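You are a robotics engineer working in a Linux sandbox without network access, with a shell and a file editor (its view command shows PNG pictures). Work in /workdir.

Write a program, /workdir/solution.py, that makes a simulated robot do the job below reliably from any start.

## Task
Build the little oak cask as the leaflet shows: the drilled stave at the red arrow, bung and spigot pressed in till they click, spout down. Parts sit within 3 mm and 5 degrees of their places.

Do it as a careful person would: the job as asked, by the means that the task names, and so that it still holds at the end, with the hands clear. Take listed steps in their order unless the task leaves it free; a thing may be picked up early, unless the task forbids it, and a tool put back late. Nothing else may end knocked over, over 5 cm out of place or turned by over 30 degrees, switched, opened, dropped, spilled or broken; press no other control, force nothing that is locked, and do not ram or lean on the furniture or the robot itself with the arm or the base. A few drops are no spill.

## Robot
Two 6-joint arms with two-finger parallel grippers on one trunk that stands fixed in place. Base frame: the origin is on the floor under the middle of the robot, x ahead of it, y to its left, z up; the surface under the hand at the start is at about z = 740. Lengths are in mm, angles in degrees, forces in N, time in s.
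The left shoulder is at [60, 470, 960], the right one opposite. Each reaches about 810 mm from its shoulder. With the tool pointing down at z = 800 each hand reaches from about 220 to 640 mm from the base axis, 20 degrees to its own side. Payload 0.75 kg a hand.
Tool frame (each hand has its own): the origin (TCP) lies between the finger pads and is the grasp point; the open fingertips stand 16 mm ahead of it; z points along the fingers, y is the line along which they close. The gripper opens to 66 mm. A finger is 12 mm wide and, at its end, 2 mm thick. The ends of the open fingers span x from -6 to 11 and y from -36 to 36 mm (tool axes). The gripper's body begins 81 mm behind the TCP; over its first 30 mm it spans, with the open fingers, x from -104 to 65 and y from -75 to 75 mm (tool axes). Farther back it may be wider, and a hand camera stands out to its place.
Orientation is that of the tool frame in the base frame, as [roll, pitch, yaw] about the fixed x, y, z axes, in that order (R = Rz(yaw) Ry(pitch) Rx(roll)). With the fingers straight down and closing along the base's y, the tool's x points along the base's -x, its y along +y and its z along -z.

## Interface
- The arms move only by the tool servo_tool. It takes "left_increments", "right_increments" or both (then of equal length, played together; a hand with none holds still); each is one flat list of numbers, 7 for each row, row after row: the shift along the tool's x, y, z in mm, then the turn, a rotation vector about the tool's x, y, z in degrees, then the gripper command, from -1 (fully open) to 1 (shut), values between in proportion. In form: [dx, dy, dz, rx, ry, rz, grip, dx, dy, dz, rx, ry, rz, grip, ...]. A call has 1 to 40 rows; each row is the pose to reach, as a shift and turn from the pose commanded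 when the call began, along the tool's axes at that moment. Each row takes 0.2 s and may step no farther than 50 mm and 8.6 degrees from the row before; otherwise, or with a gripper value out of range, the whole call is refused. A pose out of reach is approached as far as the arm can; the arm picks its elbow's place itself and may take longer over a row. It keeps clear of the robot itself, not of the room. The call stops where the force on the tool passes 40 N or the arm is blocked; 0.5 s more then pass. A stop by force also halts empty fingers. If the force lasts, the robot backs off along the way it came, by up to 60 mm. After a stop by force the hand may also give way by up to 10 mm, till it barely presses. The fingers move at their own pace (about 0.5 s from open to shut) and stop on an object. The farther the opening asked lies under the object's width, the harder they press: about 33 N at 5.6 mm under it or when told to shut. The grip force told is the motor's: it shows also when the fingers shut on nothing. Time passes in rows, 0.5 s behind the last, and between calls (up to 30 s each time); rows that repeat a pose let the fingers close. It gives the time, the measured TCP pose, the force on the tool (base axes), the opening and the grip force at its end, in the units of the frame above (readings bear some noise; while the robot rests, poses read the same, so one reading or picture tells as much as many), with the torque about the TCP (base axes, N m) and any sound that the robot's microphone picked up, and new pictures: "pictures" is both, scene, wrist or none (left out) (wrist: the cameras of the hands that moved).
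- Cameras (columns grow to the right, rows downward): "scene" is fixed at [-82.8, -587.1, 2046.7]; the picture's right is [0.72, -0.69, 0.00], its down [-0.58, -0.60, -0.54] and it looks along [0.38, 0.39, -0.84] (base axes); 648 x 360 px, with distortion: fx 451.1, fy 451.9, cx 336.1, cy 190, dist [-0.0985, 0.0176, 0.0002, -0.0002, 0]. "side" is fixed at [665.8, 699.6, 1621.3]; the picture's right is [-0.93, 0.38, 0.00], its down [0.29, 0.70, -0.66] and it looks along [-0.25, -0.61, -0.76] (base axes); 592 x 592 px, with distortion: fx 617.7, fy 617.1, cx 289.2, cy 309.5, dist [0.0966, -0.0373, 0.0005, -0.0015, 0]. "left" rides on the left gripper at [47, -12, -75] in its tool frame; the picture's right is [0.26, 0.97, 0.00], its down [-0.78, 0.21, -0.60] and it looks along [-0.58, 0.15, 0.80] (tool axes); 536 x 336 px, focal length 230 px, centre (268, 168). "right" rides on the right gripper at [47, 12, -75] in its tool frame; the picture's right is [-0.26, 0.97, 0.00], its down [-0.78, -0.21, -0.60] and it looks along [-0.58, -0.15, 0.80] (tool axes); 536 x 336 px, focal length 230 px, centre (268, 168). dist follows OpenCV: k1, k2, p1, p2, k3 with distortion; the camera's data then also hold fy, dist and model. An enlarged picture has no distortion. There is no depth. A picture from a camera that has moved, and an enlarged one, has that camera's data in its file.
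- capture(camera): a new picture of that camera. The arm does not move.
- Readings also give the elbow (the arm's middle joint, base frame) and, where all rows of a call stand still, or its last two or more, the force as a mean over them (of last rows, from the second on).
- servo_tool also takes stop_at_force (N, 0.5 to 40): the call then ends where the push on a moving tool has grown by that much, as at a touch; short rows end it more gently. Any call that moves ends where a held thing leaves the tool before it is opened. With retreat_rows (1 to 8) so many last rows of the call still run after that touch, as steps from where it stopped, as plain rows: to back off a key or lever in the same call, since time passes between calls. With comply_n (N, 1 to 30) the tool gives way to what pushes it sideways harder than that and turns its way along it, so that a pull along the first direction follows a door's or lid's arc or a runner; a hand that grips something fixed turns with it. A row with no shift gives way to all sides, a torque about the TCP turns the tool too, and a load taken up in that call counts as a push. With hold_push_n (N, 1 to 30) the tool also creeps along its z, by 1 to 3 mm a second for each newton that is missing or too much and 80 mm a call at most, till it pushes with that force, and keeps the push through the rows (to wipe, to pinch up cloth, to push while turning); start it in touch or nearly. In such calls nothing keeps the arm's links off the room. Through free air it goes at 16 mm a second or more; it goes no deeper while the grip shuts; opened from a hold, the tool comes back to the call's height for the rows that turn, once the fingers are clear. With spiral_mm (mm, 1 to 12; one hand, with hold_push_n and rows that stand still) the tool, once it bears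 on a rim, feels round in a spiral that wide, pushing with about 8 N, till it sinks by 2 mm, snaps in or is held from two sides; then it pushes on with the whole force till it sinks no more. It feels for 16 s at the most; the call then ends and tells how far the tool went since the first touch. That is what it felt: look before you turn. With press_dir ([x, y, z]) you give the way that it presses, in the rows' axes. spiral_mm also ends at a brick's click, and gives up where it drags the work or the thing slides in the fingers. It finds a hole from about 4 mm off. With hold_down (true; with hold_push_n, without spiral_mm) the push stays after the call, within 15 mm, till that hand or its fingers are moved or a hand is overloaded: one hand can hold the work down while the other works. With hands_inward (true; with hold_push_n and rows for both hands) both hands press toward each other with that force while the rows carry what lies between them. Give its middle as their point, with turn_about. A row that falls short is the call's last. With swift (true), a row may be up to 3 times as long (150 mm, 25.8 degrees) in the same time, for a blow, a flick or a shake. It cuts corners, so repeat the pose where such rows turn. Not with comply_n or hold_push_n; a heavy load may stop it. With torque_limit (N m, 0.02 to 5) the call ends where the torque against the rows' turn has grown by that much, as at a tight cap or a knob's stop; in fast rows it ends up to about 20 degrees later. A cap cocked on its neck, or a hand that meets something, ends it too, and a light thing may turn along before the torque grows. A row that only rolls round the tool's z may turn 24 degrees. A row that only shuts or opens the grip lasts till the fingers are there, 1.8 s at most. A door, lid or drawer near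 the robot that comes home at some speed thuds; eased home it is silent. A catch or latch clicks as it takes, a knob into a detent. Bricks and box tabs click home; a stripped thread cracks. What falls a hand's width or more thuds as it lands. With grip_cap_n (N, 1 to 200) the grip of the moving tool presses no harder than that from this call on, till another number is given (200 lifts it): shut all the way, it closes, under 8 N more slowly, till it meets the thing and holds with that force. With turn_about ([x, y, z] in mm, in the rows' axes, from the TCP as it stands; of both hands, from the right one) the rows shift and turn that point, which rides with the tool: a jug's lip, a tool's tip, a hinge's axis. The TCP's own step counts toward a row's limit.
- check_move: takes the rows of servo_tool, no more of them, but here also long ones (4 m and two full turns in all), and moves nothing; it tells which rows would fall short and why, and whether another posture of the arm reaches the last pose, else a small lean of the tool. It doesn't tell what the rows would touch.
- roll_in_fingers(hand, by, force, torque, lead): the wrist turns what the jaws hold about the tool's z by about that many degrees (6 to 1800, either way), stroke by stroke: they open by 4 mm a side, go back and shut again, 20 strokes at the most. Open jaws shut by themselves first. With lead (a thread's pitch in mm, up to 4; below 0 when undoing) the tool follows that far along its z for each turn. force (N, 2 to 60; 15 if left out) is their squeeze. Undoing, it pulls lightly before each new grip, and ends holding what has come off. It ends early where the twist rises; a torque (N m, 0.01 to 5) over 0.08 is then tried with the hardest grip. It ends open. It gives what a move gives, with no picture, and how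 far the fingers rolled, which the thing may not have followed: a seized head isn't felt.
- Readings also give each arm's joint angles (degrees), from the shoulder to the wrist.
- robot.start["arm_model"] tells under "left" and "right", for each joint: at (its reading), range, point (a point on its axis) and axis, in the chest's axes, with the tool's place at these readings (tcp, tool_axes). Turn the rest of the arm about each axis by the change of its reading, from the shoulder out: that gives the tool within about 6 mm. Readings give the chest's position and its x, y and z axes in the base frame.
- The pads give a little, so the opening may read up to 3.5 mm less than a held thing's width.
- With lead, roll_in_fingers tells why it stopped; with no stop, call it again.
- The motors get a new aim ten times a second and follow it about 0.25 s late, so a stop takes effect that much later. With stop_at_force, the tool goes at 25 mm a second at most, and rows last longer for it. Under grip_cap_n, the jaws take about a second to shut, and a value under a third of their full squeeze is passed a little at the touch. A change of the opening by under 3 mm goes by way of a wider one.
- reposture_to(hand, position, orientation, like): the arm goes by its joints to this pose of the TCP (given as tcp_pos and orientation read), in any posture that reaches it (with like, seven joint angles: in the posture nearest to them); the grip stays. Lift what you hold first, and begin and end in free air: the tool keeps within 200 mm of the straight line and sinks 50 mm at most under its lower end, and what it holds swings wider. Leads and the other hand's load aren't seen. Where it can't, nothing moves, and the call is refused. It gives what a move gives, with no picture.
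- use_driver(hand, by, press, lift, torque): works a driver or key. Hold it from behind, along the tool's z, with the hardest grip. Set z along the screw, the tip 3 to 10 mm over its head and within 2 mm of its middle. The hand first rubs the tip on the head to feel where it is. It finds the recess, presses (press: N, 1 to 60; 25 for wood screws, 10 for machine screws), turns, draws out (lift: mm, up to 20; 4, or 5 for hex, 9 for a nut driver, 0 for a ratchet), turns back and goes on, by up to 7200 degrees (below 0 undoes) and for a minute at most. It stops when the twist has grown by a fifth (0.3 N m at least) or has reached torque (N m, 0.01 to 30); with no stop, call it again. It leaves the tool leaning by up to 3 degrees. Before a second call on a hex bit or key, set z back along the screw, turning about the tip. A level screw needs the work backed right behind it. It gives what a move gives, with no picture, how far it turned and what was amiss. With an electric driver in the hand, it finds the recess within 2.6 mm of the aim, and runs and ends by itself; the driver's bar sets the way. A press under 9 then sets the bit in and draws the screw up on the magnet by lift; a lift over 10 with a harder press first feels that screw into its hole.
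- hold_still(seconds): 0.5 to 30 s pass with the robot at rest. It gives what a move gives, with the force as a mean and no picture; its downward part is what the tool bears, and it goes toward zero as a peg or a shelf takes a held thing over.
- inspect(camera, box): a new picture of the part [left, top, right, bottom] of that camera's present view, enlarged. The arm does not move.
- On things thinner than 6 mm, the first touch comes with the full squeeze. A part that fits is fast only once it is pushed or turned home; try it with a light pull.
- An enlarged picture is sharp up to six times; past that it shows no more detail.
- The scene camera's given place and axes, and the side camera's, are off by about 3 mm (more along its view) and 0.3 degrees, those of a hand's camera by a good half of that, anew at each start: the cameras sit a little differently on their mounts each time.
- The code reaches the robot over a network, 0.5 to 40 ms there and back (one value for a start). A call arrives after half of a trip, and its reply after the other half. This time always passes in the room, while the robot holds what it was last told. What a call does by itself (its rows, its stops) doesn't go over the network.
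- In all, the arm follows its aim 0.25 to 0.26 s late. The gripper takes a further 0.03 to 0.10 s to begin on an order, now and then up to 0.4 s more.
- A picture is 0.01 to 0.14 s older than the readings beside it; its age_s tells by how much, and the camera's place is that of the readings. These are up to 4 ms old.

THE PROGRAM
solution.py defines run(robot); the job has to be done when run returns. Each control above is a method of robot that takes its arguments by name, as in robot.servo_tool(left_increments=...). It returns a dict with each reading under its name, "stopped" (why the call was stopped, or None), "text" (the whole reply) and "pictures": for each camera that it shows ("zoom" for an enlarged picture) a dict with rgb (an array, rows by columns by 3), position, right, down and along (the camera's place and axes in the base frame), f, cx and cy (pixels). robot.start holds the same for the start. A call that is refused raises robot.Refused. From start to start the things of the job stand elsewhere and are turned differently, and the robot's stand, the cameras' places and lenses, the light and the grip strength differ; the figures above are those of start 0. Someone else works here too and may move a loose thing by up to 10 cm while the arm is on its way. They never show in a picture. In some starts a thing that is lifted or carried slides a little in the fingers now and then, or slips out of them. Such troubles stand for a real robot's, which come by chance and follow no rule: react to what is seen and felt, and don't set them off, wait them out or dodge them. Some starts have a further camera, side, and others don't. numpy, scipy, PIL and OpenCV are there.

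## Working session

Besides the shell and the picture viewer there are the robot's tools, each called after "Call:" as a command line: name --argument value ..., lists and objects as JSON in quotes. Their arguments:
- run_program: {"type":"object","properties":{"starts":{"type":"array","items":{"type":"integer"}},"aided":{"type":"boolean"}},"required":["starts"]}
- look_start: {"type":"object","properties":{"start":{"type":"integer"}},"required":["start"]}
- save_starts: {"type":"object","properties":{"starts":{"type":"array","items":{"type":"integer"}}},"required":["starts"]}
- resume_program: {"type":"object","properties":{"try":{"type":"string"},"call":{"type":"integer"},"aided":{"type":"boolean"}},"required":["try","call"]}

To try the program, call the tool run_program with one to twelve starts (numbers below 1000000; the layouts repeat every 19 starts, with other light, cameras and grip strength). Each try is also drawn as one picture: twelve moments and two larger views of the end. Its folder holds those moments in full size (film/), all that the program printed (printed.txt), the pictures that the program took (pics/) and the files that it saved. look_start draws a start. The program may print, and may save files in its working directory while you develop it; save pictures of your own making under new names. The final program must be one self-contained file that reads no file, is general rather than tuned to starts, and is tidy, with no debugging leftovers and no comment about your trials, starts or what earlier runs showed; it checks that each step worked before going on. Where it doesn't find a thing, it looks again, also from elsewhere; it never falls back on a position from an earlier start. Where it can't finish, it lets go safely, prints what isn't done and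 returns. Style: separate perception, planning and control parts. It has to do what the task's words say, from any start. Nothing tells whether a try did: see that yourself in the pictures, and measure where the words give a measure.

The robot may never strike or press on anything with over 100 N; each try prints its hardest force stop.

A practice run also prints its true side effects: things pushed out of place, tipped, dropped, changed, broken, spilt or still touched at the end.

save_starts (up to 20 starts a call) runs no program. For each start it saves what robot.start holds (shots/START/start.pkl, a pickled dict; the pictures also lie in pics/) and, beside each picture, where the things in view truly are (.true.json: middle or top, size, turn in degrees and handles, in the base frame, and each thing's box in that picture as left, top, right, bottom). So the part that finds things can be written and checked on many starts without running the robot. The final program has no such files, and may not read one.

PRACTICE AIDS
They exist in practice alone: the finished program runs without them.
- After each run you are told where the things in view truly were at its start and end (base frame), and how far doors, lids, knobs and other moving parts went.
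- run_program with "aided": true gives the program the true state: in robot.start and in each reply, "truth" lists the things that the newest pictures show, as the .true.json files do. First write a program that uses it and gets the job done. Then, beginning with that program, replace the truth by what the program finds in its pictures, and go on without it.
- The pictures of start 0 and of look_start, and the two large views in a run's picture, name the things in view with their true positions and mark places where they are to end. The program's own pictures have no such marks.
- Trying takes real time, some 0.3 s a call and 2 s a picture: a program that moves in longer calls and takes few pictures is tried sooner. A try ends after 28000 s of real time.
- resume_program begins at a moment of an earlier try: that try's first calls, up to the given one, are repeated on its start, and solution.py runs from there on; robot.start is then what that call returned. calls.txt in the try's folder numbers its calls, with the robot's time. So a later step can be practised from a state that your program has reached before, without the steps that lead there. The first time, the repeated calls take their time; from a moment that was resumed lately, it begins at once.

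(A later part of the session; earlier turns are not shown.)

```bash
cd /workdir && wc -l src/*.py && ls old runs | tail -40 && cat src/h_control.py
```

```text
   301 src/a_geom.py
    75 src/b_arm.py
   138 src/c_kit.py
   222 src/d_vision.py
   217 src/e_world.py
   265 src/f_find.py
   183 src/g1_plan.py
   711 src/g2_grips.py
   263 src/h_control.py
   373 src/i_eyes.py
   371 src/j_skills.py
   260 src/k_job.py
  3379 total
024_start25
024_start35
024_start36
024_start39
024_start42
024_start50
024_start51
024_start64
024_start71
024_start72
025_start14
025_start15
025_start7
026_start38
026_start40
026_start41
026_start43
026_start46
026_start48
026_start49
026_start56
026_start66
026_start90
027_start0
027_start1
027_start14
027_start2
027_start28
027_start3
027_start66
028_start54
028_start55
028_start58
028_start61
028_start63
028_start69
028_start70
028_start83
028_start85
028_start91


# ======================================================================================
# Control: moving the soft arms, working the grippers and taking pictures.
# ======================================================================================

FRICTION_LAG = np.array([0.26, 0.75, 0.42, 0.2, 0.17, 0.27])
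JOINT_STIFFNESS = np.array([0.85, 2.6, 2.2, 1.1, 0.64, 0.15])  # N m per degree
LEAST_STEP = np.array([0.5, 0.7, 0.7, 0.55, 0.55, 0.6])
SHUT = 0.0


class Lag:
    """A Kalman filter, for each joint, of how far its aim has to lead it: for its load and for its friction."""

    def __init__(self):
        self.state = np.c_[np.zeros(6), FRICTION_LAG]
        self.spread = np.array([np.diag([0.3, 0.25 * size]) ** 2 for size in FRICTION_LAG])

    def lead(self, ways):
        return self.state[:, 0] + ways * self.state[:, 1]

    def learn(self, lead, steps):
        """Take in the lead that is left after these steps; only joints that ran at the end tell anything."""
        travel = min(np.abs(steps.sum(0)[:5]).max(), 40)
        self.spread[:, 0, 0] += 0.05 ** 2 + (travel * np.array([0.001, 0.012, 0.008, 0.012, 0.008, 0.003])) ** 2
        slopes = np.c_[np.ones(6), np.sign(steps[-1])]
        along = (self.spread @ slopes[..., None])[..., 0]
        gain = along / (dot(slopes, along) + 0.17 ** 2)[:, None] * (np.abs(steps[-1]) > 0.4)[:, None]
        self.state += gain * np.clip(lead - dot(slopes, self.state), -1, 1)[:, None]
        self.spread -= gain[:, :, None] * along[:, None, :]


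class Setback(Exception):
    """A step didn't work; the work can go on from a new look at things."""


class Lost(Setback):
    def __init__(self, thing, what="isn't where it was"):
        super().__init__(f"the {thing.name} {what}")
        self.thing = thing


class Driver:
    """Plays joint paths as servo rows, leading each joint by the lag that friction gives it."""

    def __init__(self, robot, world):
        self.robot, self.world, self.reply = robot, world, robot.start
        self.aim = dict(world.joints)
        self.lag = {hand: Lag() for hand in HANDS}
        self.opening = {hand: FULL_OPENING for hand in HANDS}
        self.aim_is_known = {hand: False for hand in HANDS}
        self.clicks = 0

    def _listen(self, reply):
        sounds = reply["text"].partition("heard:")[2].partition("\n")[0]
        self.clicks += sounds.count("snap") + sounds.count("click") - sounds.count("pop")
        return reply

    def _take(self, reply):
        self.reply = self._listen(reply)
        self.world.read(reply)

    def _lose_aim(self, hand):
        self.aim[hand], self.aim_is_known[hand] = self.world.joints[hand], False

    def _check_hold(self):
        for thing in self.world.things:
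            if thing.holder and self.opening[thing.holder] == SHUT and (
                    f"({thing.holder} hand): the held thing left" in (self.reply["stopped"] or "")
                    or (self.world.opening[thing.holder] < 3 and thing.name not in HOOPS)):
                self.world.put(thing, thing.pose, doubt(5, 5))
                raise Lost(thing, "has slipped out")

    def regain_aim(self, hand):
        """In free air, set the commanded pose to the present one, so that it is known again."""
        if not self.aim_is_known[hand]:
            joints = self.world.joints[hand]
            try:
                self._take(self.robot.reposture_to(hand=hand, position=list(self.reply[hand + "_tcp_pos"]),
                                                   orientation=list(self.reply[hand + "_orientation"])))
                self.aim[hand], self.aim_is_known[hand] = joints, True
            except self.robot.Refused:
                pass

    def _play(self, hand, aims, most_lag=np.inf):
        """Send commanded postures as rows. Returns whether all of them ran, with no joint left far behind."""
        for part in np.array_split(aims, (len(aims) + 39) // 40):
            rows = inv(forward(hand, self.aim[hand])[0]) @ forward(hand, part)[0]
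            grip = np.full(len(rows), 1 - 2 * self.opening[hand] / FULL_OPENING)
            increments = np.c_[rows[:, :3, 3], rotvec(rows), grip].ravel().tolist()
            self._take(self.robot.servo_tool(**{hand + "_increments": increments}))
            self.aim[hand] = part[-1]
            stopped = (self.reply["stopped"] or "commanded pose is now" in self.reply["text"]
                       or np.abs(part[-1] - self.world.joints[hand]).max() > most_lag)
            if stopped:
                self._lose_aim(hand)
            self._check_hold()
            if stopped:
                return False
        return True

    def _in_rows(self, hand, path, leads, pace):
        """The aims, row by row, for a path: before each leg the aim takes its lead, then it goes pace mm a row."""
        joints = self.world.joints[hand]
        stops = np.c_[np.repeat([joints, *path], 2, 0)[:-1], np.repeat([self.aim[hand] - joints, *leads], 2, 0)[1:]]
        fine = np.vstack([stops[:1], *[np.linspace(a, b, 30)[1:] for a, b in zip(stops, stops[1:])]])
        tools = forward(hand, fine[:, :6])[0]
        mm, degrees = gap(tools[:-1], tools[1:])
        effort = np.max([mm / pace, degrees / min(7.2, pace / 3),
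                         (np.abs(np.diff(fine, axis=0)) / np.repeat([11, 0.9], 6)).max(1)], 0)
        done = np.r_[0, np.cumsum(effort + 1e-9)]
        marks = np.linspace(0, done[-1], int(done[-1]) + 2)[1:]
        if pace > 6:
            marks = np.r_[marks[:-1], done[-1] - marks[0] * np.array([0.45, 0.15, 0])]
        rows = np.column_stack([np.interp(marks, done, column) for column in fine.T])
        return rows[:, :6] + rows[:, 6:]

    def follow(self, hand, path, pace=38.0, opening=None, in_touch=False):
        """Lead the readings through these postures. Returns whether the move ran to its end."""
        if opening is not None:
            self.opening[hand] = opening
        path, lag = np.atleast_2d(path), self.lag[hand]
        steps = np.diff(np.vstack([self.world.joints[hand], path]), axis=0)
        ways = np.clip(steps / np.minimum(0.15, 0.1 * np.abs(steps).max(1, keepdims=True) + 1e-6), -1, 1)
        finished = self._play(hand, self._in_rows(hand, path, lag.lead(ways), pace), np.inf if in_touch else 6)
        if finished and not in_touch:
            lag.learn(self.aim[hand] - self.world.joints[hand], steps)
        return finished

    def grip(self, hand, opening):
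        self.opening[hand] = min(opening, FULL_OPENING)
        self._play(hand, np.array([self.aim[hand]] * 3))
        return self.world.opening[hand]

    def force(self, hand):
        return norm(np.array(self.reply[hand + "_force"]))

    def _shift_aim(self, hand, aim, step):
        return self._play(hand, np.linspace(self.aim[hand], aim, int(np.abs(aim - self.aim[hand]).max() / step) + 3)[1:])

    def ease(self, hand):
        """Take the strain off an arm that has pressed on something."""
        self._shift_aim(hand, self.world.joints[hand] + self.lag[hand].lead(0), 1.2)

    def slopes(self, hand, point):
        """How a point that rides with the tool moves with each joint, in m per radian."""
        tools = self.world.reach(hand, self.world.joints[hand] + 0.01 * np.eye(6))[0]
        return np.degrees(apply(tools @ inv(self.world.tool(hand)), point) - point) / 10

    def give(self, hand, point, force):
        """How many degrees each joint gives under a force at a point that rides with the tool."""
        return self.slopes(hand, point) @ force / JOINT_STIFFNESS

    def lean(self, hand, tool, point, force):
        """Aim beyond a pose by just as much as makes a point of the hand push with this force when it is there."""
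        aim = self.world.posture(hand, tool) + self.give(hand, point, force)
        ways = np.clip((aim - self.world.joints[hand]) / 0.15, -1, 1)
        return self._shift_aim(hand, aim + self.lag[hand].lead(ways), 0.55)

    def outlook(self, camera):
        """A stand-in view that tells where things would appear in the camera's picture."""
        return self.world.view(camera, self.robot.start["pictures"][camera])

    def picture(self, camera, around=None):
        """A new view; with points to look around, an enlarged one of their surroundings."""
        if around is None:
            return self.world.view(camera, self._listen(self.robot.capture(camera=camera))["pictures"][camera])
        whole = self.outlook(camera)
        pixels = whole.project(around)
        low, high = pixels.min(0), pixels.max(0)
        half = whole.size / 2 * np.clip(((high - low + 8) / whole.size).max(), 1 / 6, 1)
        middle = np.clip((low + high) / 2, half, whole.size - half)
        frame_box = np.r_[middle - half, middle + half].astype(int).tolist()
        return self.world.view(camera, self._listen(self.robot.inspect(camera=camera, box=frame_box))["pictures"]["zoom"])


class Mover(Driver):
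    """Moves that keep clear of what the world knows."""

    def __init__(self, robot, planner):
        super().__init__(robot, planner.world)
        self.planner = planner

    def go(self, hand, joints, opening=None):
        """Travel to a posture; if need be, first get out of a tight spot and have the other arm make way."""
        widest = None if opening is None else max(opening, self.world.opening[hand])
        route = self.planner.route(hand, joints, widest)
        for make_way in (self._get_clear, self._send_other_home):
            if route is None and make_way(hand):
                route = self.planner.route(hand, joints, widest)
        if route is None:
            raise Setback(f"no way for the {hand} arm")
        self.travel(hand, route, opening)

    def make_way(self, hand):
        self._get_clear(hand)
        self._send_other_home(hand)

    def _get_clear(self, hand):
        way = self.planner.way_out(hand)
        return way is not None and self.back_off(hand, way)

    def _send_other_home(self, hand):
        other = OTHER[hand]
        route = None if self.world.held_by(other) or self.is_parked(other) else self.planner.route(other, REST[other])
        if route is not None:
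            self.travel(other, route)
        return route is not None

    def travel(self, hand, route, opening=None):
        if not self.follow(hand, route, opening=opening):
            raise Setback(f"the {hand} arm was stopped on its way")
        if not self.aim_is_known[hand]:
            self.regain_aim(hand)
            self.follow(hand, route[-1])

    def go_to(self, hand, tool, opening=None):
        joints = self.world.posture(hand, tool)
        if room_to_move(joints) < -3:
            raise Setback(f"a pose is out of the {hand} arm's reach")
        self.go(hand, joints, opening)

    def is_parked(self, hand):
        return np.abs(self.world.joints[hand] - REST[hand]).max() < 2

    def park(self, hand):
        if not self.is_parked(hand):
            self.go(hand, REST[hand])

    def make_room(self, hand, *tools):
        """Park the other arm if it would be near this one at any of these poses."""
        joints = self.world.posture(hand, np.array(tools))
        if self.planner.arm_clearance(hand, joints, self.planner.other_arm(hand), FULL_OPENING).min() < FAR:
            self.park(OTHER[hand])

    def slide(self, hand, *tools, pace=12.0, **options):
        """Lead the tool straight through these poses."""
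        path = self.planner.line(hand, tools)
        if path is None:
            raise Setback(f"the {hand} arm can't follow a line")
        if not self.follow(hand, path, pace, **options):
            raise Setback(f"the {hand} hand was stopped")

    def back_off(self, hand, way):
        """Draw the hand away along a vector, as far as the arm can follow it."""
        for share in (1, 0.6, 0.3):
            path = self.planner.line(hand, [pose(share * way) @ self.world.tool(hand)])
            if path is not None:
                return self.follow(hand, path, 10, in_touch=True)
        return False

    def land(self, hand, start, tool):
        """Come to a pose from about a start, with every joint running: one that is to move just a little sticks."""
        world = self.world
        first, goal = world.posture(hand, np.array([start, tool]))
        ways = np.where(np.abs(goal - first) > 0.15, np.sign(goal - first), list(itertools.product((1, -1), repeat=6)))
        firsts = goal - ways * np.maximum(np.abs(goal - first), LEAST_STEP)
        points = np.vstack([FINGERTIPS, *[apply(inv(world.tool(hand)) @ thing.pose, thing.shape.corners)
                                          for thing in world.held_by(hand)]])
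        stray = norm(apply(world.reach(hand, firsts)[0], points) - apply(start, points)).max(1)
        if not self.follow(hand, [firsts[stray.argmin()], goal], 4.5):
            raise Setback(f"the {hand} hand was stopped")
```

```bash
cd /workdir && cat src/j_skills.py
```

```text
# ======================================================================================
# Control: taking a part up, passing it on, seating it, pressing on it and laying it down.
# ======================================================================================

AFTER_A_CARRY = doubt([1.2, 0.4, 1.2], [1, 2, 1])
AFTER_A_TOUCH = doubt([0.3, 0.15, 0.3], [0.3, 0.6, 0.3])
SEATING_FORCES, KEEPING_FORCE, DRAGGING_FORCE, MOST_FORCE = (5, 9, 13), 1.0, 4.0, 28
MOST_PECKS, MOST_NUDGES = 24, 7


class Hands:
    def __init__(self, eyes):
        self.eyes, self.mover, self.world = eyes, eyes.mover, eyes.world

    def grip_on(self, thing):
        """The grip by which a part is held now."""
        hand = thing.holder
        return Grip(inv(thing.pose) @ self.world.tool(hand), self.world.opening[hand] + 1.5, hand=hand)

    def arm_at(self, hand, tools, opening):
        """The room that an arm needs for these poses of its tool."""
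        return [body.grown(ARM_MARGIN / 2) for tool in tools
                for body in arm_bodies(hand, *self.world.reach(hand, self.world.posture(hand, tool)), opening)]

    def _close_on(self, thing, grip):
        """Come to a grip from a stand-off, looking on the way, and shut the fingers."""
        hand, world, mover = grip.hand, self.world, self.mover

        def tool_at(distance):
            tool = thing.pose @ grip.pose
            return pose(distance * (-tool[:3, 2] if grip.way_out is None else grip.way_out)) @ tool

        if not thing.holder:
            mover.make_room(hand, tool_at(STAND_OFF), tool_at(0))
        mover.go_to(hand, tool_at(STAND_OFF), FULL_OPENING)
        planned = tool_at(0)
        world.loosen(thing, doubt(1.5, 1.5))
        if thing.holder and not self.eyes.glance(hand, thing, AS_EXPECTED):
            raise Lost(thing)
        if not thing.holder and thing not in self.eyes.look(hand, [thing], sure=AS_EXPECTED)[1]:
            raise Setback(f"the {thing.name} isn't to be seen")
        if lie_apart(planned, tool_at(0), *((15, 12) if thing.holder else (5, 6))):
            raise Setback(f"the {thing.name} has shifted")
        mover.slide(hand, tool_at(22), opening=grip.opening)
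        self.eyes.look(hand, [thing])
        if gap(tool_at(22), world.tool(hand))[0] > 2.5:
            mover.land(hand, tool_at(40), tool_at(22))
        mover.slide(hand, tool_at(0), pace=8, in_touch=True)
        width = mover.grip(hand, SHUT)
        if not min(grip.width - 5, 5) < width < max(grip.width + 5, 42 * (grip.family < 0)):
            self._let_go_of(grip, tool_at(STAND_OFF))
            raise Lost(thing, "wasn't gripped as planned")

    def _let_go_of(self, grip, stand_off):
        self.mover.ease(grip.hand)
        self.mover.grip(grip.hand, max(grip.opening, self.world.opening[grip.hand] + 6))
        self.mover.back_off(grip.hand, (stand_off - self.world.tool(grip.hand))[:3, 3])

    def take(self, thing, grip):
        hand, world = grip.hand, self.world
        self._close_on(thing, grip)
        start = world.tool(hand)
        askew = np.abs(grip.pose[:3, 1]).max() < 0.999 and grip.family < 0
        world.put(thing, thing.pose, IN_A_NEW_GRIP + askew * doubt(2, 8), hand)
        self.mover.back_off(hand, 30 * Z)
        if (world.tool(hand) - start)[2, 3] < 20 and self.mover.force(hand) < 14:
            self.mover.back_off(hand, 32 * Z)
        if (world.tool(hand) - start)[2, 3] < 16:
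            self.mover.slide(hand, start, pace=6, in_touch=True)
            world.put(thing, thing.pose, doubt(3, 3))
            self._let_go_of(grip, pose(STAND_OFF * grip.way_out) @ start)
            raise Lost(thing, "doesn't come up")
        if not self.eyes.find_in_hand(thing):
            raise Lost(thing)

    def pass_on(self, thing, taker, meeting):
        """Give a part from the hand that holds it to the other."""
        giver, world, mover = thing.holder, self.world, self.mover
        tool = meeting @ inv(thing.pose) @ world.tool(giver)
        mover.make_room(giver, tool)
        mover.go_to(giver, tool)
        world.loosen(thing, AFTER_A_CARRY)
        if not self.eyes.glance(giver, thing, AS_EXPECTED) and not self.eyes.find_in_hand(thing):
            raise Lost(thing)
        if lie_apart(meeting @ taker.pose, thing.pose @ taker.pose, 25, 14):
            raise Setback(f"the {thing.name} has slid in the fingers")
        self._close_on(thing, replace(taker, opening=min(taker.width + 18, FULL_OPENING)))
        world.put(thing, thing.pose, IN_A_NEW_GRIP, taker.hand)
        mover.grip(giver, world.opening[giver] + 16)
        mover.back_off(giver, -STAND_OFF * world.tool(giver)[:3, 2])
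        if thing in self.eyes.look(giver, [thing], sure=CLEARLY)[1]:
            self.eyes.look(taker.hand, [thing])
        elif not self.eyes.find_in_hand(thing):
            raise Lost(thing)

    def lay_down(self, thing, tool):
        """Lower a held part till the tool has this pose, and let it go."""
        hand, world, mover = thing.holder, self.world, self.mover
        mover.make_room(hand, tool)
        mover.go_to(hand, pose(50 * Z) @ tool)
        mover.slide(hand, tool, pace=6, in_touch=True)
        mover.grip(hand, world.opening[hand] + 14)
        world.put(thing, thing.pose, doubt(4, 6))
        mover.back_off(hand, STAND_OFF * unit(Z / 2 - tool[:3, 2]))

    def slide_to_middle(self, hand, seat):
        """Centre a part that has play in its seat, and that the hand has hold of, by sight."""
        thing, world, offset = seat.thing, self.world, 0 * X
        for attempt in range(MOST_NUDGES):
            world.put(thing, pose(offset / 2) @ thing.pose, doubt([2, 2, 0.3], 0.2))
            looks = [self.eyes.look_closely(camera, [thing], spots_on(thing), sure=CLEARLY)
                     for camera in (OTHER[hand], *self.eyes.fixed)]
            offset = (seat.at(0) - thing.pose)[:3, 3] * [1, 1, 0]
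            if not any(thing in found for _, found in looks) or norm(offset) < 0.8 + 0.12 * attempt:
                return
            self.mover.lean(hand, pose(offset) @ world.tool(hand), thing.centre, KEEPING_FORCE * seat.inward)

    def centre(self, seat, grip):
        """Take hold of a part in its seat, centre it and let it go again."""
        thing, tool = seat.thing, seat.thing.pose @ grip.pose
        avoid = self.arm_at(grip.hand, (tool, pose(STAND_OFF * grip.way_out) @ tool), FULL_OPENING)
        first_finds(self.eyes.studies(thing, OTHER[grip.hand], spots_on(thing), avoid=avoid), 1)
        self._close_on(thing, grip)
        try:
            self.slide_to_middle(grip.hand, seat)
        finally:
            self._let_go_of(grip, pose(STAND_OFF * grip.way_out) @ self.world.tool(grip.hand))

    def _come_to_touch(self, thing, touch, short):
        """Bring shut fingertips so far short of a touch, looking on the way. Returns the tool's pose at the touch."""
        hand, mover, way = touch.hand, self.mover, thing.pose[:3, :3] @ touch.way

        def tool_at(distance, back=0.0):
            return pose(-distance * way) @ thing.pose @ touch.pose @ pose(-back * Z)

        mover.make_room(hand, tool_at(14, STAND_OFF), tool_at(0))
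        mover.go_to(hand, tool_at(14, STAND_OFF), FULL_OPENING)
        self.eyes.look(hand, [thing])
        mover.grip(hand, SHUT)
        mover.slide(hand, tool_at(14))
        self.eyes.look(hand)
        mover.land(hand, tool_at(14), tool_at(short))
        return tool_at(0)

    def press(self, thing, touch, forces):
        """Press on a part harder and harder, unless the work gives way. Returns whether it has clicked."""
        hand, world, mover = touch.hand, self.world, self.mover
        tool, clicks = self._come_to_touch(thing, touch, 3), mover.clicks
        point, (way, shift) = apply(thing.pose, touch.point), [touch.way, touch.shift] @ thing.pose[:3, :3].T
        mover.lean(hand, tool, point, forces[0] * way)
        for force in forces:
            has_given_way = (world.tool(hand) - pose(shift) @ tool)[:3, 3] @ way > 8
            if (mover.clicks > clicks or has_given_way or mover.force(hand) > MOST_FORCE
                    or not mover.lean(hand, pose(shift) @ tool, point, force * way)):
                break
        mover.ease(hand)
        mover.back_off(hand, -14 * way)
        mover.back_off(hand, -STAND_OFF * world.tool(hand)[:3, 2])
        world.put(thing, pose(0.7 * shift) @ thing.pose, doubt(2, 2))
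        return mover.clicks > clicks

    def shove(self, thing, touch):
        """Set the fingertips down beside a lying part and push it along, as far as it goes lightly."""
        hand, world, mover = touch.hand, self.world, self.mover
        tool, shift = self._come_to_touch(thing, touch, 0), thing.pose[:3, :3] @ touch.shift
        try:
            for goal in pose(np.outer([0.35, 0.7, 1], shift)) @ tool:
                mover.slide(hand, goal, pace=5, in_touch=True)
                if gap(goal, world.tool(hand))[0] > 9:
                    break
        finally:
            gone = (world.tool(hand) - tool)[:3, 3] * [1, 1, 0]
            likely = shoved(world, thing, apply(thing.pose, touch.point)[None], gone[None])[0]
            world.put(thing, likely, doubt([8, 8, 3], [4, 4, 9]))
            mover.back_off(hand, 0.6 * STAND_OFF * unit(Z - 0.5 * tool[:3, 2]) - 5 * unit(shift))

    def drag(self, thing, touch):
        """Press the fingertips lightly on top of a lying part and draw it along."""
        hand, world, mover = touch.hand, self.world, self.mover
        tool, shift = self._come_to_touch(thing, touch, 4), thing.pose[:3, :3] @ touch.shift
        point = apply(thing.pose, touch.point)
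        mover.lean(hand, tool, point, -DRAGGING_FORCE * Z)
        start = world.tool(hand)
        for goal in pose(np.outer([0.35, 0.7, 1], shift)) @ tool:
            has_run = mover.lean(hand, goal, point, DRAGGING_FORCE * (0.4 * unit(shift) - Z))
            if not has_run or gap(goal, world.tool(hand))[0] > 9:
                break
        gone = (world.tool(hand) - start)[:3, 3] * [1, 1, 0]
        world.put(thing, pose(0.9 * gone) @ thing.pose, doubt([8, 8, 2], [4, 4, 7]))
        mover.back_off(hand, 0.6 * STAND_OFF * unit(Z - 0.5 * tool[:3, 2]))


class Insertion:
    """Brings a held part into its seat: by sight up to the mouth, and from there by touch."""

    def __init__(self, hands, thing, seat, placing):
        self.hands, self.eyes, self.mover, self.world = hands, hands.eyes, hands.mover, hands.world
        self.thing, self.seat, self.placing, self.hand = thing, seat, placing, thing.holder
        self.hosts = [seat.host] if seat.on else []
        self.studies, self.clicks_before = iter(()), self.mover.clicks

    def run(self, has_failed_before):
        """Returns whether the part went in and has been let go."""
        seat = self.seat
        views = self.line_up()
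        if (has_failed_before or seat.clicking) and self.eyes.check_ends(self.thing, views):
            raise Setback(f"the {self.thing.name} is the other way round")
        if self.enter():
            if seat.has_play or (self.press_home() if seat.clicking else self.ease_home()):
                self.let_go()
                return True
            self.mover.ease(self.hand)
            self.mover.back_off(self.hand, -(seat.engage + 6 - self.height()) * seat.inward)
        self.mover.slide(self.hand, self.tool_at(seat.engage + 20, 1))
        return False

    @property
    def has_clicked(self):
        return bool(self.seat.clicking) and self.mover.clicks > self.clicks_before

    def tool_at(self, height, aside=0.0):
        return self.seat.at(height, aside) @ self.placing.spin @ inv(self.thing.pose) @ self.world.tool(self.hand)

    @property
    def tip(self):
        return apply(self.thing.pose, self.seat.tip)

    @property
    def spots(self):
        return np.vstack([spots_on(self.thing, self.tip), spots_on(self.thing, most=6)])

    @property
    def tip_doubt(self):
        return self.world.doubt_between(self.thing, self.seat.tip, self.seat.host)

    def second_looks(self, avoid):
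        """Studies of the part where it is when the first of them is asked for."""
        yield from self.eyes.studies(self.thing, OTHER[self.hand], self.spots, self.hosts, avoid, may_have_moved=False)

    def watch(self):
        """Measure the part; if no camera finds it, allow that it has slid; if doubt is left, look from elsewhere."""
        thing, seat = self.thing, self.seat
        seen = self.eyes.watch(thing, seat, self.spots, self.hosts)
        if not seen:
            self.world.loosen(thing, AFTER_A_CARRY)
            seen = self.eyes.watch(thing, seat, self.spots, self.hosts)
        is_sure = seen and self.tip_doubt < 1.2 + 0.8 * seat.has_play
        return is_sure or bool(first_finds(self.studies, 1)) or seen

    def height(self):
        """How far the part is short of its seat; a wide part, at its hindmost side."""
        short, _, slant = self.seat.miss(self.thing.pose)
        return short + self.seat.has_play * 50 * np.sin(np.radians(slant))

    def watch_after_touch(self):
        """Returns whether the part's place is known again."""
        self.world.jog(self.hand)
        self.world.loosen(self.thing, AFTER_A_TOUCH)
        return self.watch() and self.tip_doubt < 3

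    def line_up(self):
        """Hold the part before its seat, and measure it there with the other hand's camera. Returns the views."""
        thing, seat, hand, world = self.thing, self.seat, self.hand, self.world
        start, end = self.tool_at(seat.engage + 20, 1), self.tool_at(self.placing.short)
        later = (self.tool_at(seat.engage + 13), end, pose(STAND_OFF * self.placing.way_out) @ end)
        self.mover.make_room(hand, start, *later)
        self.mover.go_to(hand, start)
        world.loosen(thing, AFTER_A_CARRY)
        avoid = self.hands.arm_at(hand, later, self.placing.opening)
        at_mouth = apply(seat.at(seat.engage + 4) @ self.placing.spin @ inv(thing.pose), spots_on(thing, self.tip, 25, 8))
        views = first_finds(self.eyes.studies(thing, OTHER[hand], np.vstack([self.spots, at_mouth]), self.hosts, avoid), 2)
        self.studies = self.second_looks(avoid)
        if not views and not self.watch():
            raise Lost(thing)
        if lie_apart(start, self.tool_at(seat.engage + 20, 1), 9, 6):
            raise Setback(f"the {thing.name} has slid in the fingers")
        return views

    def stray(self, attempt):
        """Where to aim beside the hole: against the way that a blocked tip skids, and more at random each time."""
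        inward = self.seat.inward
        skid = self.mover.give(self.hand, self.tip, -inward) @ self.mover.slopes(self.hand, self.tip)
        skid = (skid - inward * (skid @ inward)) / abs(skid @ inward)
        dither = np.cross(inward, self.eyes.planner.random.normal(size=3)) * min(0.12 * attempt, 1.1)
        return 0 * X if self.seat.has_play and attempt < 6 else dither - skid / max(norm(skid), 0.7)

    def hover(self, stray):
        """Come to rest just before the mouth, near enough to its line."""
        engage = self.seat.engage
        for _ in range(4):
            self.mover.land(self.hand, self.tool_at(engage + 13, 0.15), pose(stray) @ self.tool_at(engage + 3.5))
            if not self.watch():
                self.mover.slide(self.hand, self.tool_at(engage + 20, 1))
                raise Lost(self.thing)
            if self.seat.miss(pose(-stray) @ self.thing.pose)[1] < 2:
                return

    def enter(self):
        """Peck at the hole till the part is in; one that has play must be centred as well. Returns whether it is."""
        seat, hand, mover = self.seat, self.hand, self.mover
        bottom = self.placing.short or -1.5
        depth = bottom if seat.has_play else max(seat.engage - 6, bottom)
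        inside, blocked = seat.engage - min(3, (seat.engage - depth) / 3), 0
        for attempt in range(MOST_PECKS):
            stray = self.stray(attempt)
            self.hover(stray)
            mover.slide(hand, pose(stray) @ self.tool_at(depth), pace=3, in_touch=True)
            reached = seat.miss(self.thing.pose)[0]
            if reached < seat.engage - 1:
                if not seat.has_play:
                    mover.lean(hand, self.tool_at(depth), self.tip, 3 * seat.inward)
                is_in = self.has_clicked or (self.watch_after_touch() and self.height() < inside)
                if is_in and (not seat.has_play or seat.miss(self.thing.pose)[1] < 1.3 + attempt / 5):
                    return True
            mover.slide(hand, self.tool_at(seat.engage + 6), pace=6, in_touch=True)
            self.world.loosen(self.thing, AFTER_A_TOUCH)
            blocked += reached > seat.engage + 2
            if blocked > 4:
                break
            if attempt % 4 == 3:
                next(self.studies, None)
        return False

    def is_in_line(self):
        """Whether the tip is where the hole would keep it."""
        short, aside, _ = self.seat.miss(self.thing.pose)
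        return -4 < short < self.seat.engage - 2 and aside < 4

    def lean(self, force):
        """Push the part toward the place where it is let go. Returns whether more force may be tried."""
        has_run = self.mover.lean(self.hand, self.tool_at(self.placing.short), self.tip, force * self.seat.inward)
        if not self.has_clicked:
            self.watch_after_touch()
        return has_run and (self.has_clicked or self.is_in_line()) and self.mover.force(self.hand) < MOST_FORCE

    def ease_home(self):
        """Lean on a loose part only while it sinks. Returns whether it would drop home if it were let go."""
        for force in (0, *SEATING_FORCES[:2])[not self.placing.short:]:
            before = self.height()
            if before < self.placing.short + 1.5 or not self.lean(force) or (force and self.height() > before - 0.7):
                break
        return self.height() < 4 or self.is_in_line()

    def press_home(self):
        """Lean harder and harder till the part clicks, and once more. Returns whether it would stay if let go."""
        for force in self.seat.clicking:
            is_last = self.has_clicked
            if not self.lean(force) or is_last:
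                break
        return self.has_clicked or (self.is_in_line() and self.height() < self.seat.engage / 2)

    def let_go(self):
        """Open the hand and draw it back.

        A part that has clicked is pressed a little till it is free; if it is fast in another part,
        which the pressing has dragged aside, that one is centred again first.
        """
        hand, seat, world, mover = self.hand, self.seat, self.world, self.mover
        if self.has_clicked:
            mover.lean(hand, world.tool(hand), self.tip, KEEPING_FORCE * seat.inward)
            if seat.on:
                self.hands.slide_to_middle(hand, seat.on)
        elif not seat.has_play:
            mover.ease(hand)
        mover.grip(hand, self.placing.opening)
        world.put(self.thing, seat.at(0) @ self.placing.spin, doubt(2, 2))
        seat.thing = self.thing
        mover.back_off(hand, STAND_OFF * self.placing.way_out)
        seat.has_clicked = self.has_clicked
```

```bash
cd /workdir && sed -n 1,380p src/g2_grips.py
```

```text
# ======================================================================================
# Planning: how each part can be gripped, and the chain of grips from where it lies to its seat.
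# ======================================================================================

TIP = 16.0
STAND_OFF = 60.0
JOINT_MARGIN = 3.0
HAND_OVER_COST = 2.0
HOOP_BITE = 9.5
SLACKS = (0, 1.5, 3)


@dataclass
class Grip:
    """The tool's pose in a part's frame, the width between the pads, and how unwelcome it is."""
    pose: np.ndarray
    width: float
    cost: float = 0.0
    hand: str = None
    family: int = -1
    opening: float = FULL_OPENING
    way_out: np.ndarray = None


def grips_about(contact, closing, width, depths=(10,), cost=0.0):
    """Grips from all sides that close along one line; depth is how far the fingertips pass it."""
    square = frame(contact, Z if abs(closing @ Z) < 0.9 else X, closing)
    return [Grip(square @ turn(side * Y) @ turn(flip * Z) @ pose([-PAD[0], 0, depth - TIP]), width,
                 cost + 0.12 * (max(depths) - depth))
            for side in range(0, 360, 15) for flip in (0, 180) for depth in depths]


def stave_radius(height):
    radii, _, tops = np.array(STAVE_STEPS).T
    return radii[np.searchsorted(tops, height)]


def stave_grips():
    """Grips across a stave's or its tenon's thickness and width; near its top, also with a pad flat on a bevel."""
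    grips = [grip for height in (-8.5, -11) for closing, width, depths in ((X, 7, (9,)), (Y, 18, (6.5, 4.5)))
             for grip in grips_about(height * Z, closing, width, depths, -0.1 * height)]
    for height in (30, 58, 86, 110, 135, 142):
        radius = stave_radius(height)
        outside, corner = radius - SLOT_RADIUS, radius * heading(17.4) - SLOT_RADIUS * X
        grips += grips_about([(outside + STAVE_INSIDE) / 2, 0, height], X, outside - STAVE_INSIDE,
                             cost=0.3 * (height > 140))
        grips += grips_about([corner[0], 0, height], Y, 2 * corner[1], (7,), 0.2 + 0.4 * (height > 140))
        for side in (1, -1) * (height > 130):
            grips += grips_about([-3.6, 1.1 * side, height], heading(90 - 17.4 * side), 31.3, (9,), 1 + 0.4 * (height > 140))
    return grips


def slanted_stave_grips(edgewise, count=50000):
    """The poses, widths, spans and costs of grips that are shallow or askew, across the width or the thickness.

    Across the width, the pads have to reach over the stave's outer corners, or they squeeze it out.
    """
    random = np.random.default_rng(3)
    height, inset, side = random.uniform([4, -1, 0], [146, 1, 360], (count, 3)).T
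    limits = np.array([[42], [30], [4]] if edgewise else [[25], [55], [6]])
    skew, roll, aside = limits * random.uniform(-1, 1, (3, count)) * random.random((3, count)) ** 0.7
    corner, edge = (stave_radius(height)[:, None] * heading(17.4) - SLOT_RADIUS * X).T[:2]
    if edgewise:
        axis, middle, half = 0, np.c_[corner - 2 + 6 * inset, aside], edge
        spans = 2 * half / np.cos(np.radians(skew)) + 0.3 * np.abs(skew)
        costs = (skew / 16) ** 2 + (roll / 20) ** 2
    else:
        half = (corner + 2.5 - STAVE_INSIDE) / 2
        axis, middle = 1, np.c_[STAVE_INSIDE + half + aside, 15 * inset]
        spans = 2 * half + 0.3 * (np.abs(skew) + np.abs(roll))
        costs = (skew / 16) ** 2 + (roll / 28) ** 2
    poses = pose(np.c_[middle, height], spin(2, 90 * axis) @ spin(0, skew) @ spin(2, roll) @ spin(1, side)
                 @ spin(2, 180 * random.integers(2, size=count))) @ pose([-4, 0, 5 - TIP])
    pads = np.array([apply(poses @ pose(np.outer(way * half, Y)), box(-1, 8.8, 0, 0, -5, 15.5))[..., axis]
                     for way in (1, -1)])
    if edgewise:
        lacking = 4 - np.minimum(pads.max(2) - corner, corner - pads.min(2)).min(0)
    else:
        lacking = 8 - (np.minimum(pads.max(2), 14.2) - np.maximum(pads.min(2), -14.2)).min(0) / 2
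    costs += (0.4 + 0.3 * np.maximum(lacking, 0) + 0.4 * np.maximum(lacking - 3, 0) + np.abs(aside) / 8
              + 0.05 * np.maximum(np.abs(height - 75) - 58, 0))
    return [column[lacking < (7 if edgewise else 5)] for column in (poses, 2 * half, spans, costs)]


class Kind:
    """What is common to parts of one sort: their shape, their grips and how they come to rest."""

    def __init__(self, shape, grips, rests=(), spin_step=360):
        self.shape, self._grips = shape, grips
        self.spins = turn(np.outer(np.arange(0, 360, spin_step), Z))
        self.rests = np.array([turn(way * Z) @ turn(rest) for rest in rests
                               for way in range(0, 360, 360 if spin_step < 360 and not np.any(rest % 180) else 20)])

    @cached_property
    def grips(self):
        """Those grips in which only the pads touch the part, numbered by family."""
        tools = np.array([grip.pose for grip in self._grips])
        widths = np.array([grip.width for grip in self._grips])
        part = [Body("", Shape(blocks=[solid.corners for solid in self.shape.solids]), np.eye(4))]
        fits = hand_clearance(tools, widths + 5, part) > 0.5
        return [replace(grip, family=k) for k, grip in enumerate(itertools.compress(self._grips, fits))]

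    def all_grips(self):
        return [replace(grip, pose=spin @ grip.pose) for spin in self.spins for grip in self.grips]

    @cached_property
    def first_grips(self):
        """The poses, widths, spans, costs and families of all grips by which the part may be taken up."""
        table = [np.array(column) for column in zip(*[(grip.pose, grip.width, grip.width, grip.cost, grip.family)
                                                      for grip in self.all_grips()])]
        if self.shape in (STAVE, TAP_STAVE):
            for slanted in map(slanted_stave_grips, (True, False)):
                table = map(np.concatenate, zip(table, (*slanted, np.full(len(slanted[0]), -1))))
        return list(table)


def hoop_kind(shape):
    """A hoop's wall is pinched from above; the fingers may lean along it, and reach a little way under the rim."""
    radius, _, height = shape.corners.max(0)
    grips = [grip for grip in grips_about([radius - 1, 0, height], X, 2.1) if grip.pose[2, 2] < -0.4]
    for grip in grips:
        _, along, up = apply(grip.pose, FINGERS[1].solids[0].skin).T
        along = along[up < up.min() + HOOP_BITE]
        bulge = np.ptp(along) ** 2 / (8 * radius)
        grip.pose = pose([-bulge / 2, -(along.min() + along.max()) / 2, height - HOOP_BITE - up.min()]) @ grip.pose
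        grip.width, grip.cost = grip.width + bulge, 0.3 * bulge
    return Kind(shape, grips, [0 * X], 15)


KINDS = {
    "stick": Kind(STICK, [grip for height in (60, 85, 108) for grip in grips_about(height * Z, Y, 17.2, (7,))
                          if height > 100 or abs(grip.pose[2, 2]) < 0.8], [90 * X], 30),
    "tap stave": Kind(TAP_STAVE, stave_grips()),
    "stave": Kind(STAVE, stave_grips()),
    **{name: hoop_kind(shape) for name, shape in HOOPS.items()},
    "lid": Kind(LID, grips_about(17.5 * Z, Y, 40, (8, 5)), [0 * X, 180 * X], 30),
    "bung": Kind(BUNG, grips_about(8 * Z, Y, 27.8, (8, 5)), [0 * X, 68 * X, 180 * X], 30),
    "spigot": Kind(SPIGOT, grips_about([-21, 0, 2], Y, 15.2, (6, 3)) + grips_about([-15, 0, 7.1], Z, 29.5, (5, 2), 1),
                   [0 * X, 90 * X, -90 * X, 180 * X, 90 * Y, -90 * Y]),
}


@dataclass(eq=False)
class Seat:
    """Where a part belongs: its pose on the kit, or on the part of another seat, and how it gets there.

    It enters along way, with tip first, for a length of engage; before that it comes from aside.
    It may be let go short of the seat by any of shorts, and may get caught at any of perches.
    A part with play has to be centred by sight; one that clicks is pressed with one of clicking after another.
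    thing is the part that has been let go here.
    """
    name: str
    kit: Thing
    goal: np.ndarray
    way: np.ndarray
    tip: np.ndarray
    engage: float
    shorts: tuple = (0,)
    perches: tuple = (0, 5)
    aside: np.ndarray = field(default_factory=lambda: 0 * X)
    on: object = None
    has_play: bool = False
    clicking: tuple = ()
    has_clicked: bool = False
    thing: Thing = None

    @property
    def host(self):
        return self.on.thing if self.on else self.kit

    @property
    def is_filled(self):
        return self.thing is not None and self.thing.seated

    @property
    def inward(self):
        """The way in, in the base frame."""
        return self.at(0)[:3, :3] @ self.way

    def at(self, height, aside=0.0):
        return self.host.pose @ self.goal @ pose(aside * self.aside - height * self.way)

    def miss(self, at):
        """How far the tip of a part at this pose is from its place: short of it, and off its line; and its slant."""
        relative = inv(self.at(0)) @ at
        offset = apply(relative, self.tip) - self.tip
        is_round = len(KINDS[self.name].spins) > 1
        return (-offset @ self.way, norm(np.cross(offset, self.way)),
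                angle(relative[:3, 2], Z) if is_round else norm(rotvec(relative)))

    def is_off_centre(self, at):
        """Whether a lid is down, but near the end of its play."""
        short, aside, _ = self.miss(at)
        return self.name == "lid" and short < 2 and 1.8 < aside < 5

    def is_home(self, at, leeway=0.0):
        limits = (2.2 + leeway, 4, 2.4 + leeway) if self.name in HOOPS else (1.6 + leeway, 2.8, 3.5)
        return np.all(np.array(self.miss(at)) < limits)


@dataclass
class Placing:
    """A way to seat a held part: how it is spun, where it is let go and how the hand leaves."""
    cost: float
    spin: np.ndarray
    short: float
    opening: float
    way_out: np.ndarray


def strain(joints, slack=0.0):
    """A cost for postures near the joints' ends; infinite for those that can't be."""
    room = room_to_move(joints)
    costs = 0.06 * np.maximum(14 - room, 0) + 0.25 * np.maximum(7 - room, 0)
    return np.where(room > JOINT_MARGIN - 1.5 * slack, costs, np.inf)


def cheapest_first(costs, size, most):
    """The indices of the finite costs, in batches."""
    order = np.argsort(costs)[:min(np.isfinite(costs).sum(), most)]
    return [order[k:k + size] for k in range(0, len(order), size)]


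class GripPlanner:
    def __init__(self, planner):
        self.planner, self.world = planner, planner.world
        random = np.random.default_rng(2)
        self.meetings = pose(random.uniform([310, -170, 880], [520, 170, 1080], (2000, 3)),
                             Rotation.random(2000, random).as_matrix())

    def strain_at(self, hand, *tool_poses, slack=0.0):
        """The worst strain over several stacks of tool poses; later stacks are tried where needed."""
        worst = np.where(room_to_move(backward(hand, tool_poses[0])) > -6 - slack, 0, np.inf)
        for tools in tool_poses:
            live = np.flatnonzero(np.isfinite(worst))
            if len(live):
                worst[live] = np.maximum(worst[live], strain(self.world.posture(hand, tools[live]), slack))
        return worst

    def _open_hand(self, hand, tools, widths, thing, obstacles, margins, slack=0.0):
        """For a hand that comes to or leaves these poses: the cost, its opening and its way out."""
        best = np.full(len(tools), np.inf), np.zeros(len(tools)), np.zeros((len(tools), 3))
        floor, firm = obstacles[:1], obstacles[1:]
        back, when_shut = -tools[:, :3, 2], hand_clearance(tools, widths, firm[:1])
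        for margin in margins:
            openings = np.minimum(widths + margin, FULL_OPENING)
            inside = hand_clearance(tools, openings, floor) + 3
            inside = np.minimum(np.where(inside < 2, 0, inside), when_shut)
            for bodies, leeway in ((firm, 0), ([thing], 2)):
                live = np.flatnonzero(inside > 0.8)
                inside[live] = np.minimum(inside[live], hand_clearance(tools[live], openings[live], bodies) + leeway)
            for ways in (back, unit(back + 2 * Z)):
                cost, room = np.full(len(tools), 0.08 * (margins[0] - margin) + 0.1 * (ways is not back)), inside.copy()
                for distance in (8, 20, 38, STAND_OFF):
                    live = np.flatnonzero((room > 0.8) & (cost + 0.3 * np.maximum(4 - room, 0) < best[0]))
                    moved = pose(distance * ways[live]) @ tools[live]
                    room[live] = np.min([room[live], hand_clearance(moved, openings[live], firm) - distance / 20,
                                         hand_clearance(moved, openings[live], [thing]) + 2], 0)
                cost[live] += self.strain_at(hand, moved, slack=slack)
                cost += np.where(room > 0.8, 0.3 * np.maximum(4 - room, 0), np.inf)
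                better = cost < best[0]
                for kept, new in zip(best, (cost, openings, ways)):
                    kept[better] = new[better]
        live = np.flatnonzero(np.isfinite(best[0]))
        if len(live):
            forearms = self.planner.forearms(hand, self.world.posture(hand, tools[live]))
            best[0][live[clearance(LIMB, forearms, obstacles) < 12]] = np.inf
        return best

    def is_pinned(self, thing):
        """Whether another part lies on this one."""
        others = [other for other in self.world.things if other.name in KINDS and other is not thing]
        room = clearance(thing.shape, pose(np.outer([0, 8, 16, 28, 45], Z)) @ thing.pose, others)
        return room[1:].min() < min(room[0], 0) - 2.5

    def is_borne(self, thing):
        """Whether what touches a part lies all round its middle, so that it can rest as it seems to."""
        skin = apply(thing.pose, np.vstack([solid.skin for solid in thing.shape.bulk]))
        touching = skin[np.min([body.distance(skin) for body in self.planner.room([thing])], 0) < 4]
        return ((touching - thing.centre) @ circle(1, 0, 8).T > -10).any(0).all()

    def stands_in_a_hole(self, thing):
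        return clearance(thing.shape, thing.pose[None], self.planner.room()[1:2])[0] < -4 and thing.pose[2, 2] > 0.98

    def ways_to_take(self, thing, lasts, shunned=(), most=2400):
        """Grips for a part where it lies, above all those that are among the lasts as well."""
        poses, widths, spans, costs, families = KINDS[thing.name].first_grips
        tools, ways = thing.pose @ poses, []
        obstacles = self.planner.room([thing]) + [STAND]
        if self.stands_in_a_hole(thing):
            costs = np.where(families < 0, np.inf, costs)
        for place in shunned:
            costs = costs + 1.5 * (norm(apply(tools, -30 * Z) - apply(place, -30 * Z)) < 20)
        for hand in HANDS:
            own, live = np.full(len(tools), np.inf), np.flatnonzero(tools[:, 2, 2] < 0.3)
            own[live] = costs[live] + self.strain_at(hand, tools[live], pose(30 * Z) @ tools[live])
            onward = np.where(np.isin(families, [grip.family for grip in lasts if grip.hand == hand]), 0, HAND_OVER_COST)
            found = []
            for batch in cheapest_first(own + onward, 150, most):
                found += [Grip(poses[k], widths[k], own[k] + cost, hand, families[k], opening, way_out)
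                          for k, cost, opening, way_out in zip(batch, *self._open_hand(
                              hand, tools[batch], spans[batch], thing, obstacles, (18, 12, 7))) if np.isfinite(cost)]
                if len(found) > 30:
                    break
            ways += found
        return ways

    def placings(self, hand, thing, grips, seat, slack=0.0, most=120):
        """For each grip, the best way in which this hand can seat the part with it, or None.

        slack is how much of the usual margins may be given up.
        """
        spins = KINDS[thing.name].spins
        held = (spins[:, None] @ np.array([grip.pose for grip in grips])).reshape(-1, 4, 4)
        widths, costs = np.tile([(grip.width, grip.cost) for grip in grips], (len(spins), 1)).T
        obstacles = [body.grown(-slack) for body in self.planner.room([thing])] + [STAND]
        coming = [seat.at(seat.engage + 3) @ held, seat.at(seat.engage + 3, 1) @ held,
                  seat.at(seat.engage + 20, 1) @ held]
        costs = (costs + norm(held[:, :3, 3] - seat.tip) / 250
                 + self.strain_at(hand, *coming, seat.at(seat.shorts[-1]) @ held, slack=slack))
        by_grip = costs.reshape(len(spins), -1)
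        by_grip[by_grip > np.sort(by_grip, 0)[:5][-1]] = np.inf
        for tools in coming:
            live = np.flatnonzero(np.isfinite(costs))
            room = hand_clearance(tools[live], widths[live], obstacles)
            costs[live] += np.where(room < 3, np.inf, 0.08 * np.maximum(6 - room, 0))
        best = [None] * len(grips)
        for rank, short in enumerate(seat.shorts):
            live = [k for k in np.argsort(costs) if np.isfinite(costs[k]) and not best[k % len(grips)]][:most]
            found = self._open_hand(hand, seat.at(short) @ held[live], widths[live],
                                    Body("", thing.shape, seat.at(short)), obstacles, (12, 7), slack) if live else ()
            for k, cost, opening, way_out in zip(live, *found):
                cost, j = cost + costs[k] + 0.5 * rank, k % len(grips)
                if cost < (best[j].cost if best[j] else np.inf):
                    best[j] = Placing(cost, spins[k // len(grips)], short, opening, way_out)
        return best

    def ways_to_seat(self, thing, seat):
        """The grips, one of each family, from which a hand can seat the part; if need be, with slimmer margins."""
        grips = KINDS[thing.name].grips
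        for slack in SLACKS:
            ways = [replace(grip, hand=hand, cost=placing.cost) for hand in HANDS
                    for grip, placing in zip(grips, self.placings(hand, thing, grips, seat, slack)) if placing]
            if len(ways) > 1:
                break
        return ways

    def _meeting_strain(self, shape, grip):
        tools = self.meetings @ pose(-shape.centre) @ grip.pose
        joints = backward(grip.hand, tools) - self.world.state[self.world.arm_slots[grip.hand]][OFFSET]
        return strain(joints) + np.where(room_to_move(joints) > 8, 0, np.inf)

    @staticmethod
    def _room_between(giver, takers):
        """How far each taker's hand stays from the giver's, as the one comes and the other leaves."""
        tools, openings = np.array([grip.pose for grip in takers]), np.array([grip.width + 16 for grip in takers])
        return np.min([hand_clearance(tools @ pose(-b * Z), openings,
                                      hand_bodies("", giver.pose @ pose(-a * Z), giver.width + 14))
                       for a, b in ((0, 0), (0, 30), (30, 0))], 0)

    def meeting(self, thing, giver, taker, strains):
        """The pose at which the part can pass from one grip to the other, or None."""
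        planner, world = self.planner, self.world
        x, y, z = world.on_kit(self.meetings)[:, :3, 3].T
        costs = strains + z / 140 + np.maximum(TABLE_EDGE + 120 - x, 0) / 50 + np.maximum(120 - np.hypot(x, y), 0) / 80
        parts = self.meetings[[k for k in np.argsort(costs)[:30] if np.isfinite(costs[k])]] @ pose(-thing.shape.centre)
        obstacles = planner.room([thing])
        for grip, back in itertools.product((giver, taker), (0, STAND_OFF)):
            if len(parts):
                joints = world.posture(grip.hand, parts @ grip.pose @ pose(-back * Z))
                parts = parts[(room_to_move(joints) > JOINT_MARGIN) & (clearance(thing.shape, parts, obstacles) > 24)
                              & (planner.arm_clearance(grip.hand, joints, obstacles, FULL_OPENING, False) > 20)]
        for part in parts:
            giving = arm_bodies(giver.hand, *world.reach(giver.hand, world.posture(giver.hand, part @ giver.pose)), 40)
            taking = world.posture(taker.hand, part @ taker.pose @ pose(np.outer([0, -STAND_OFF], Z)))
            if (planner.arm_clearance(taker.hand, taking, giving[3:], FULL_OPENING, False).min() > 20
                    and clearance(LIMB, planner.forearms(taker.hand, taking), giving).min() > 24):
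                return part
```

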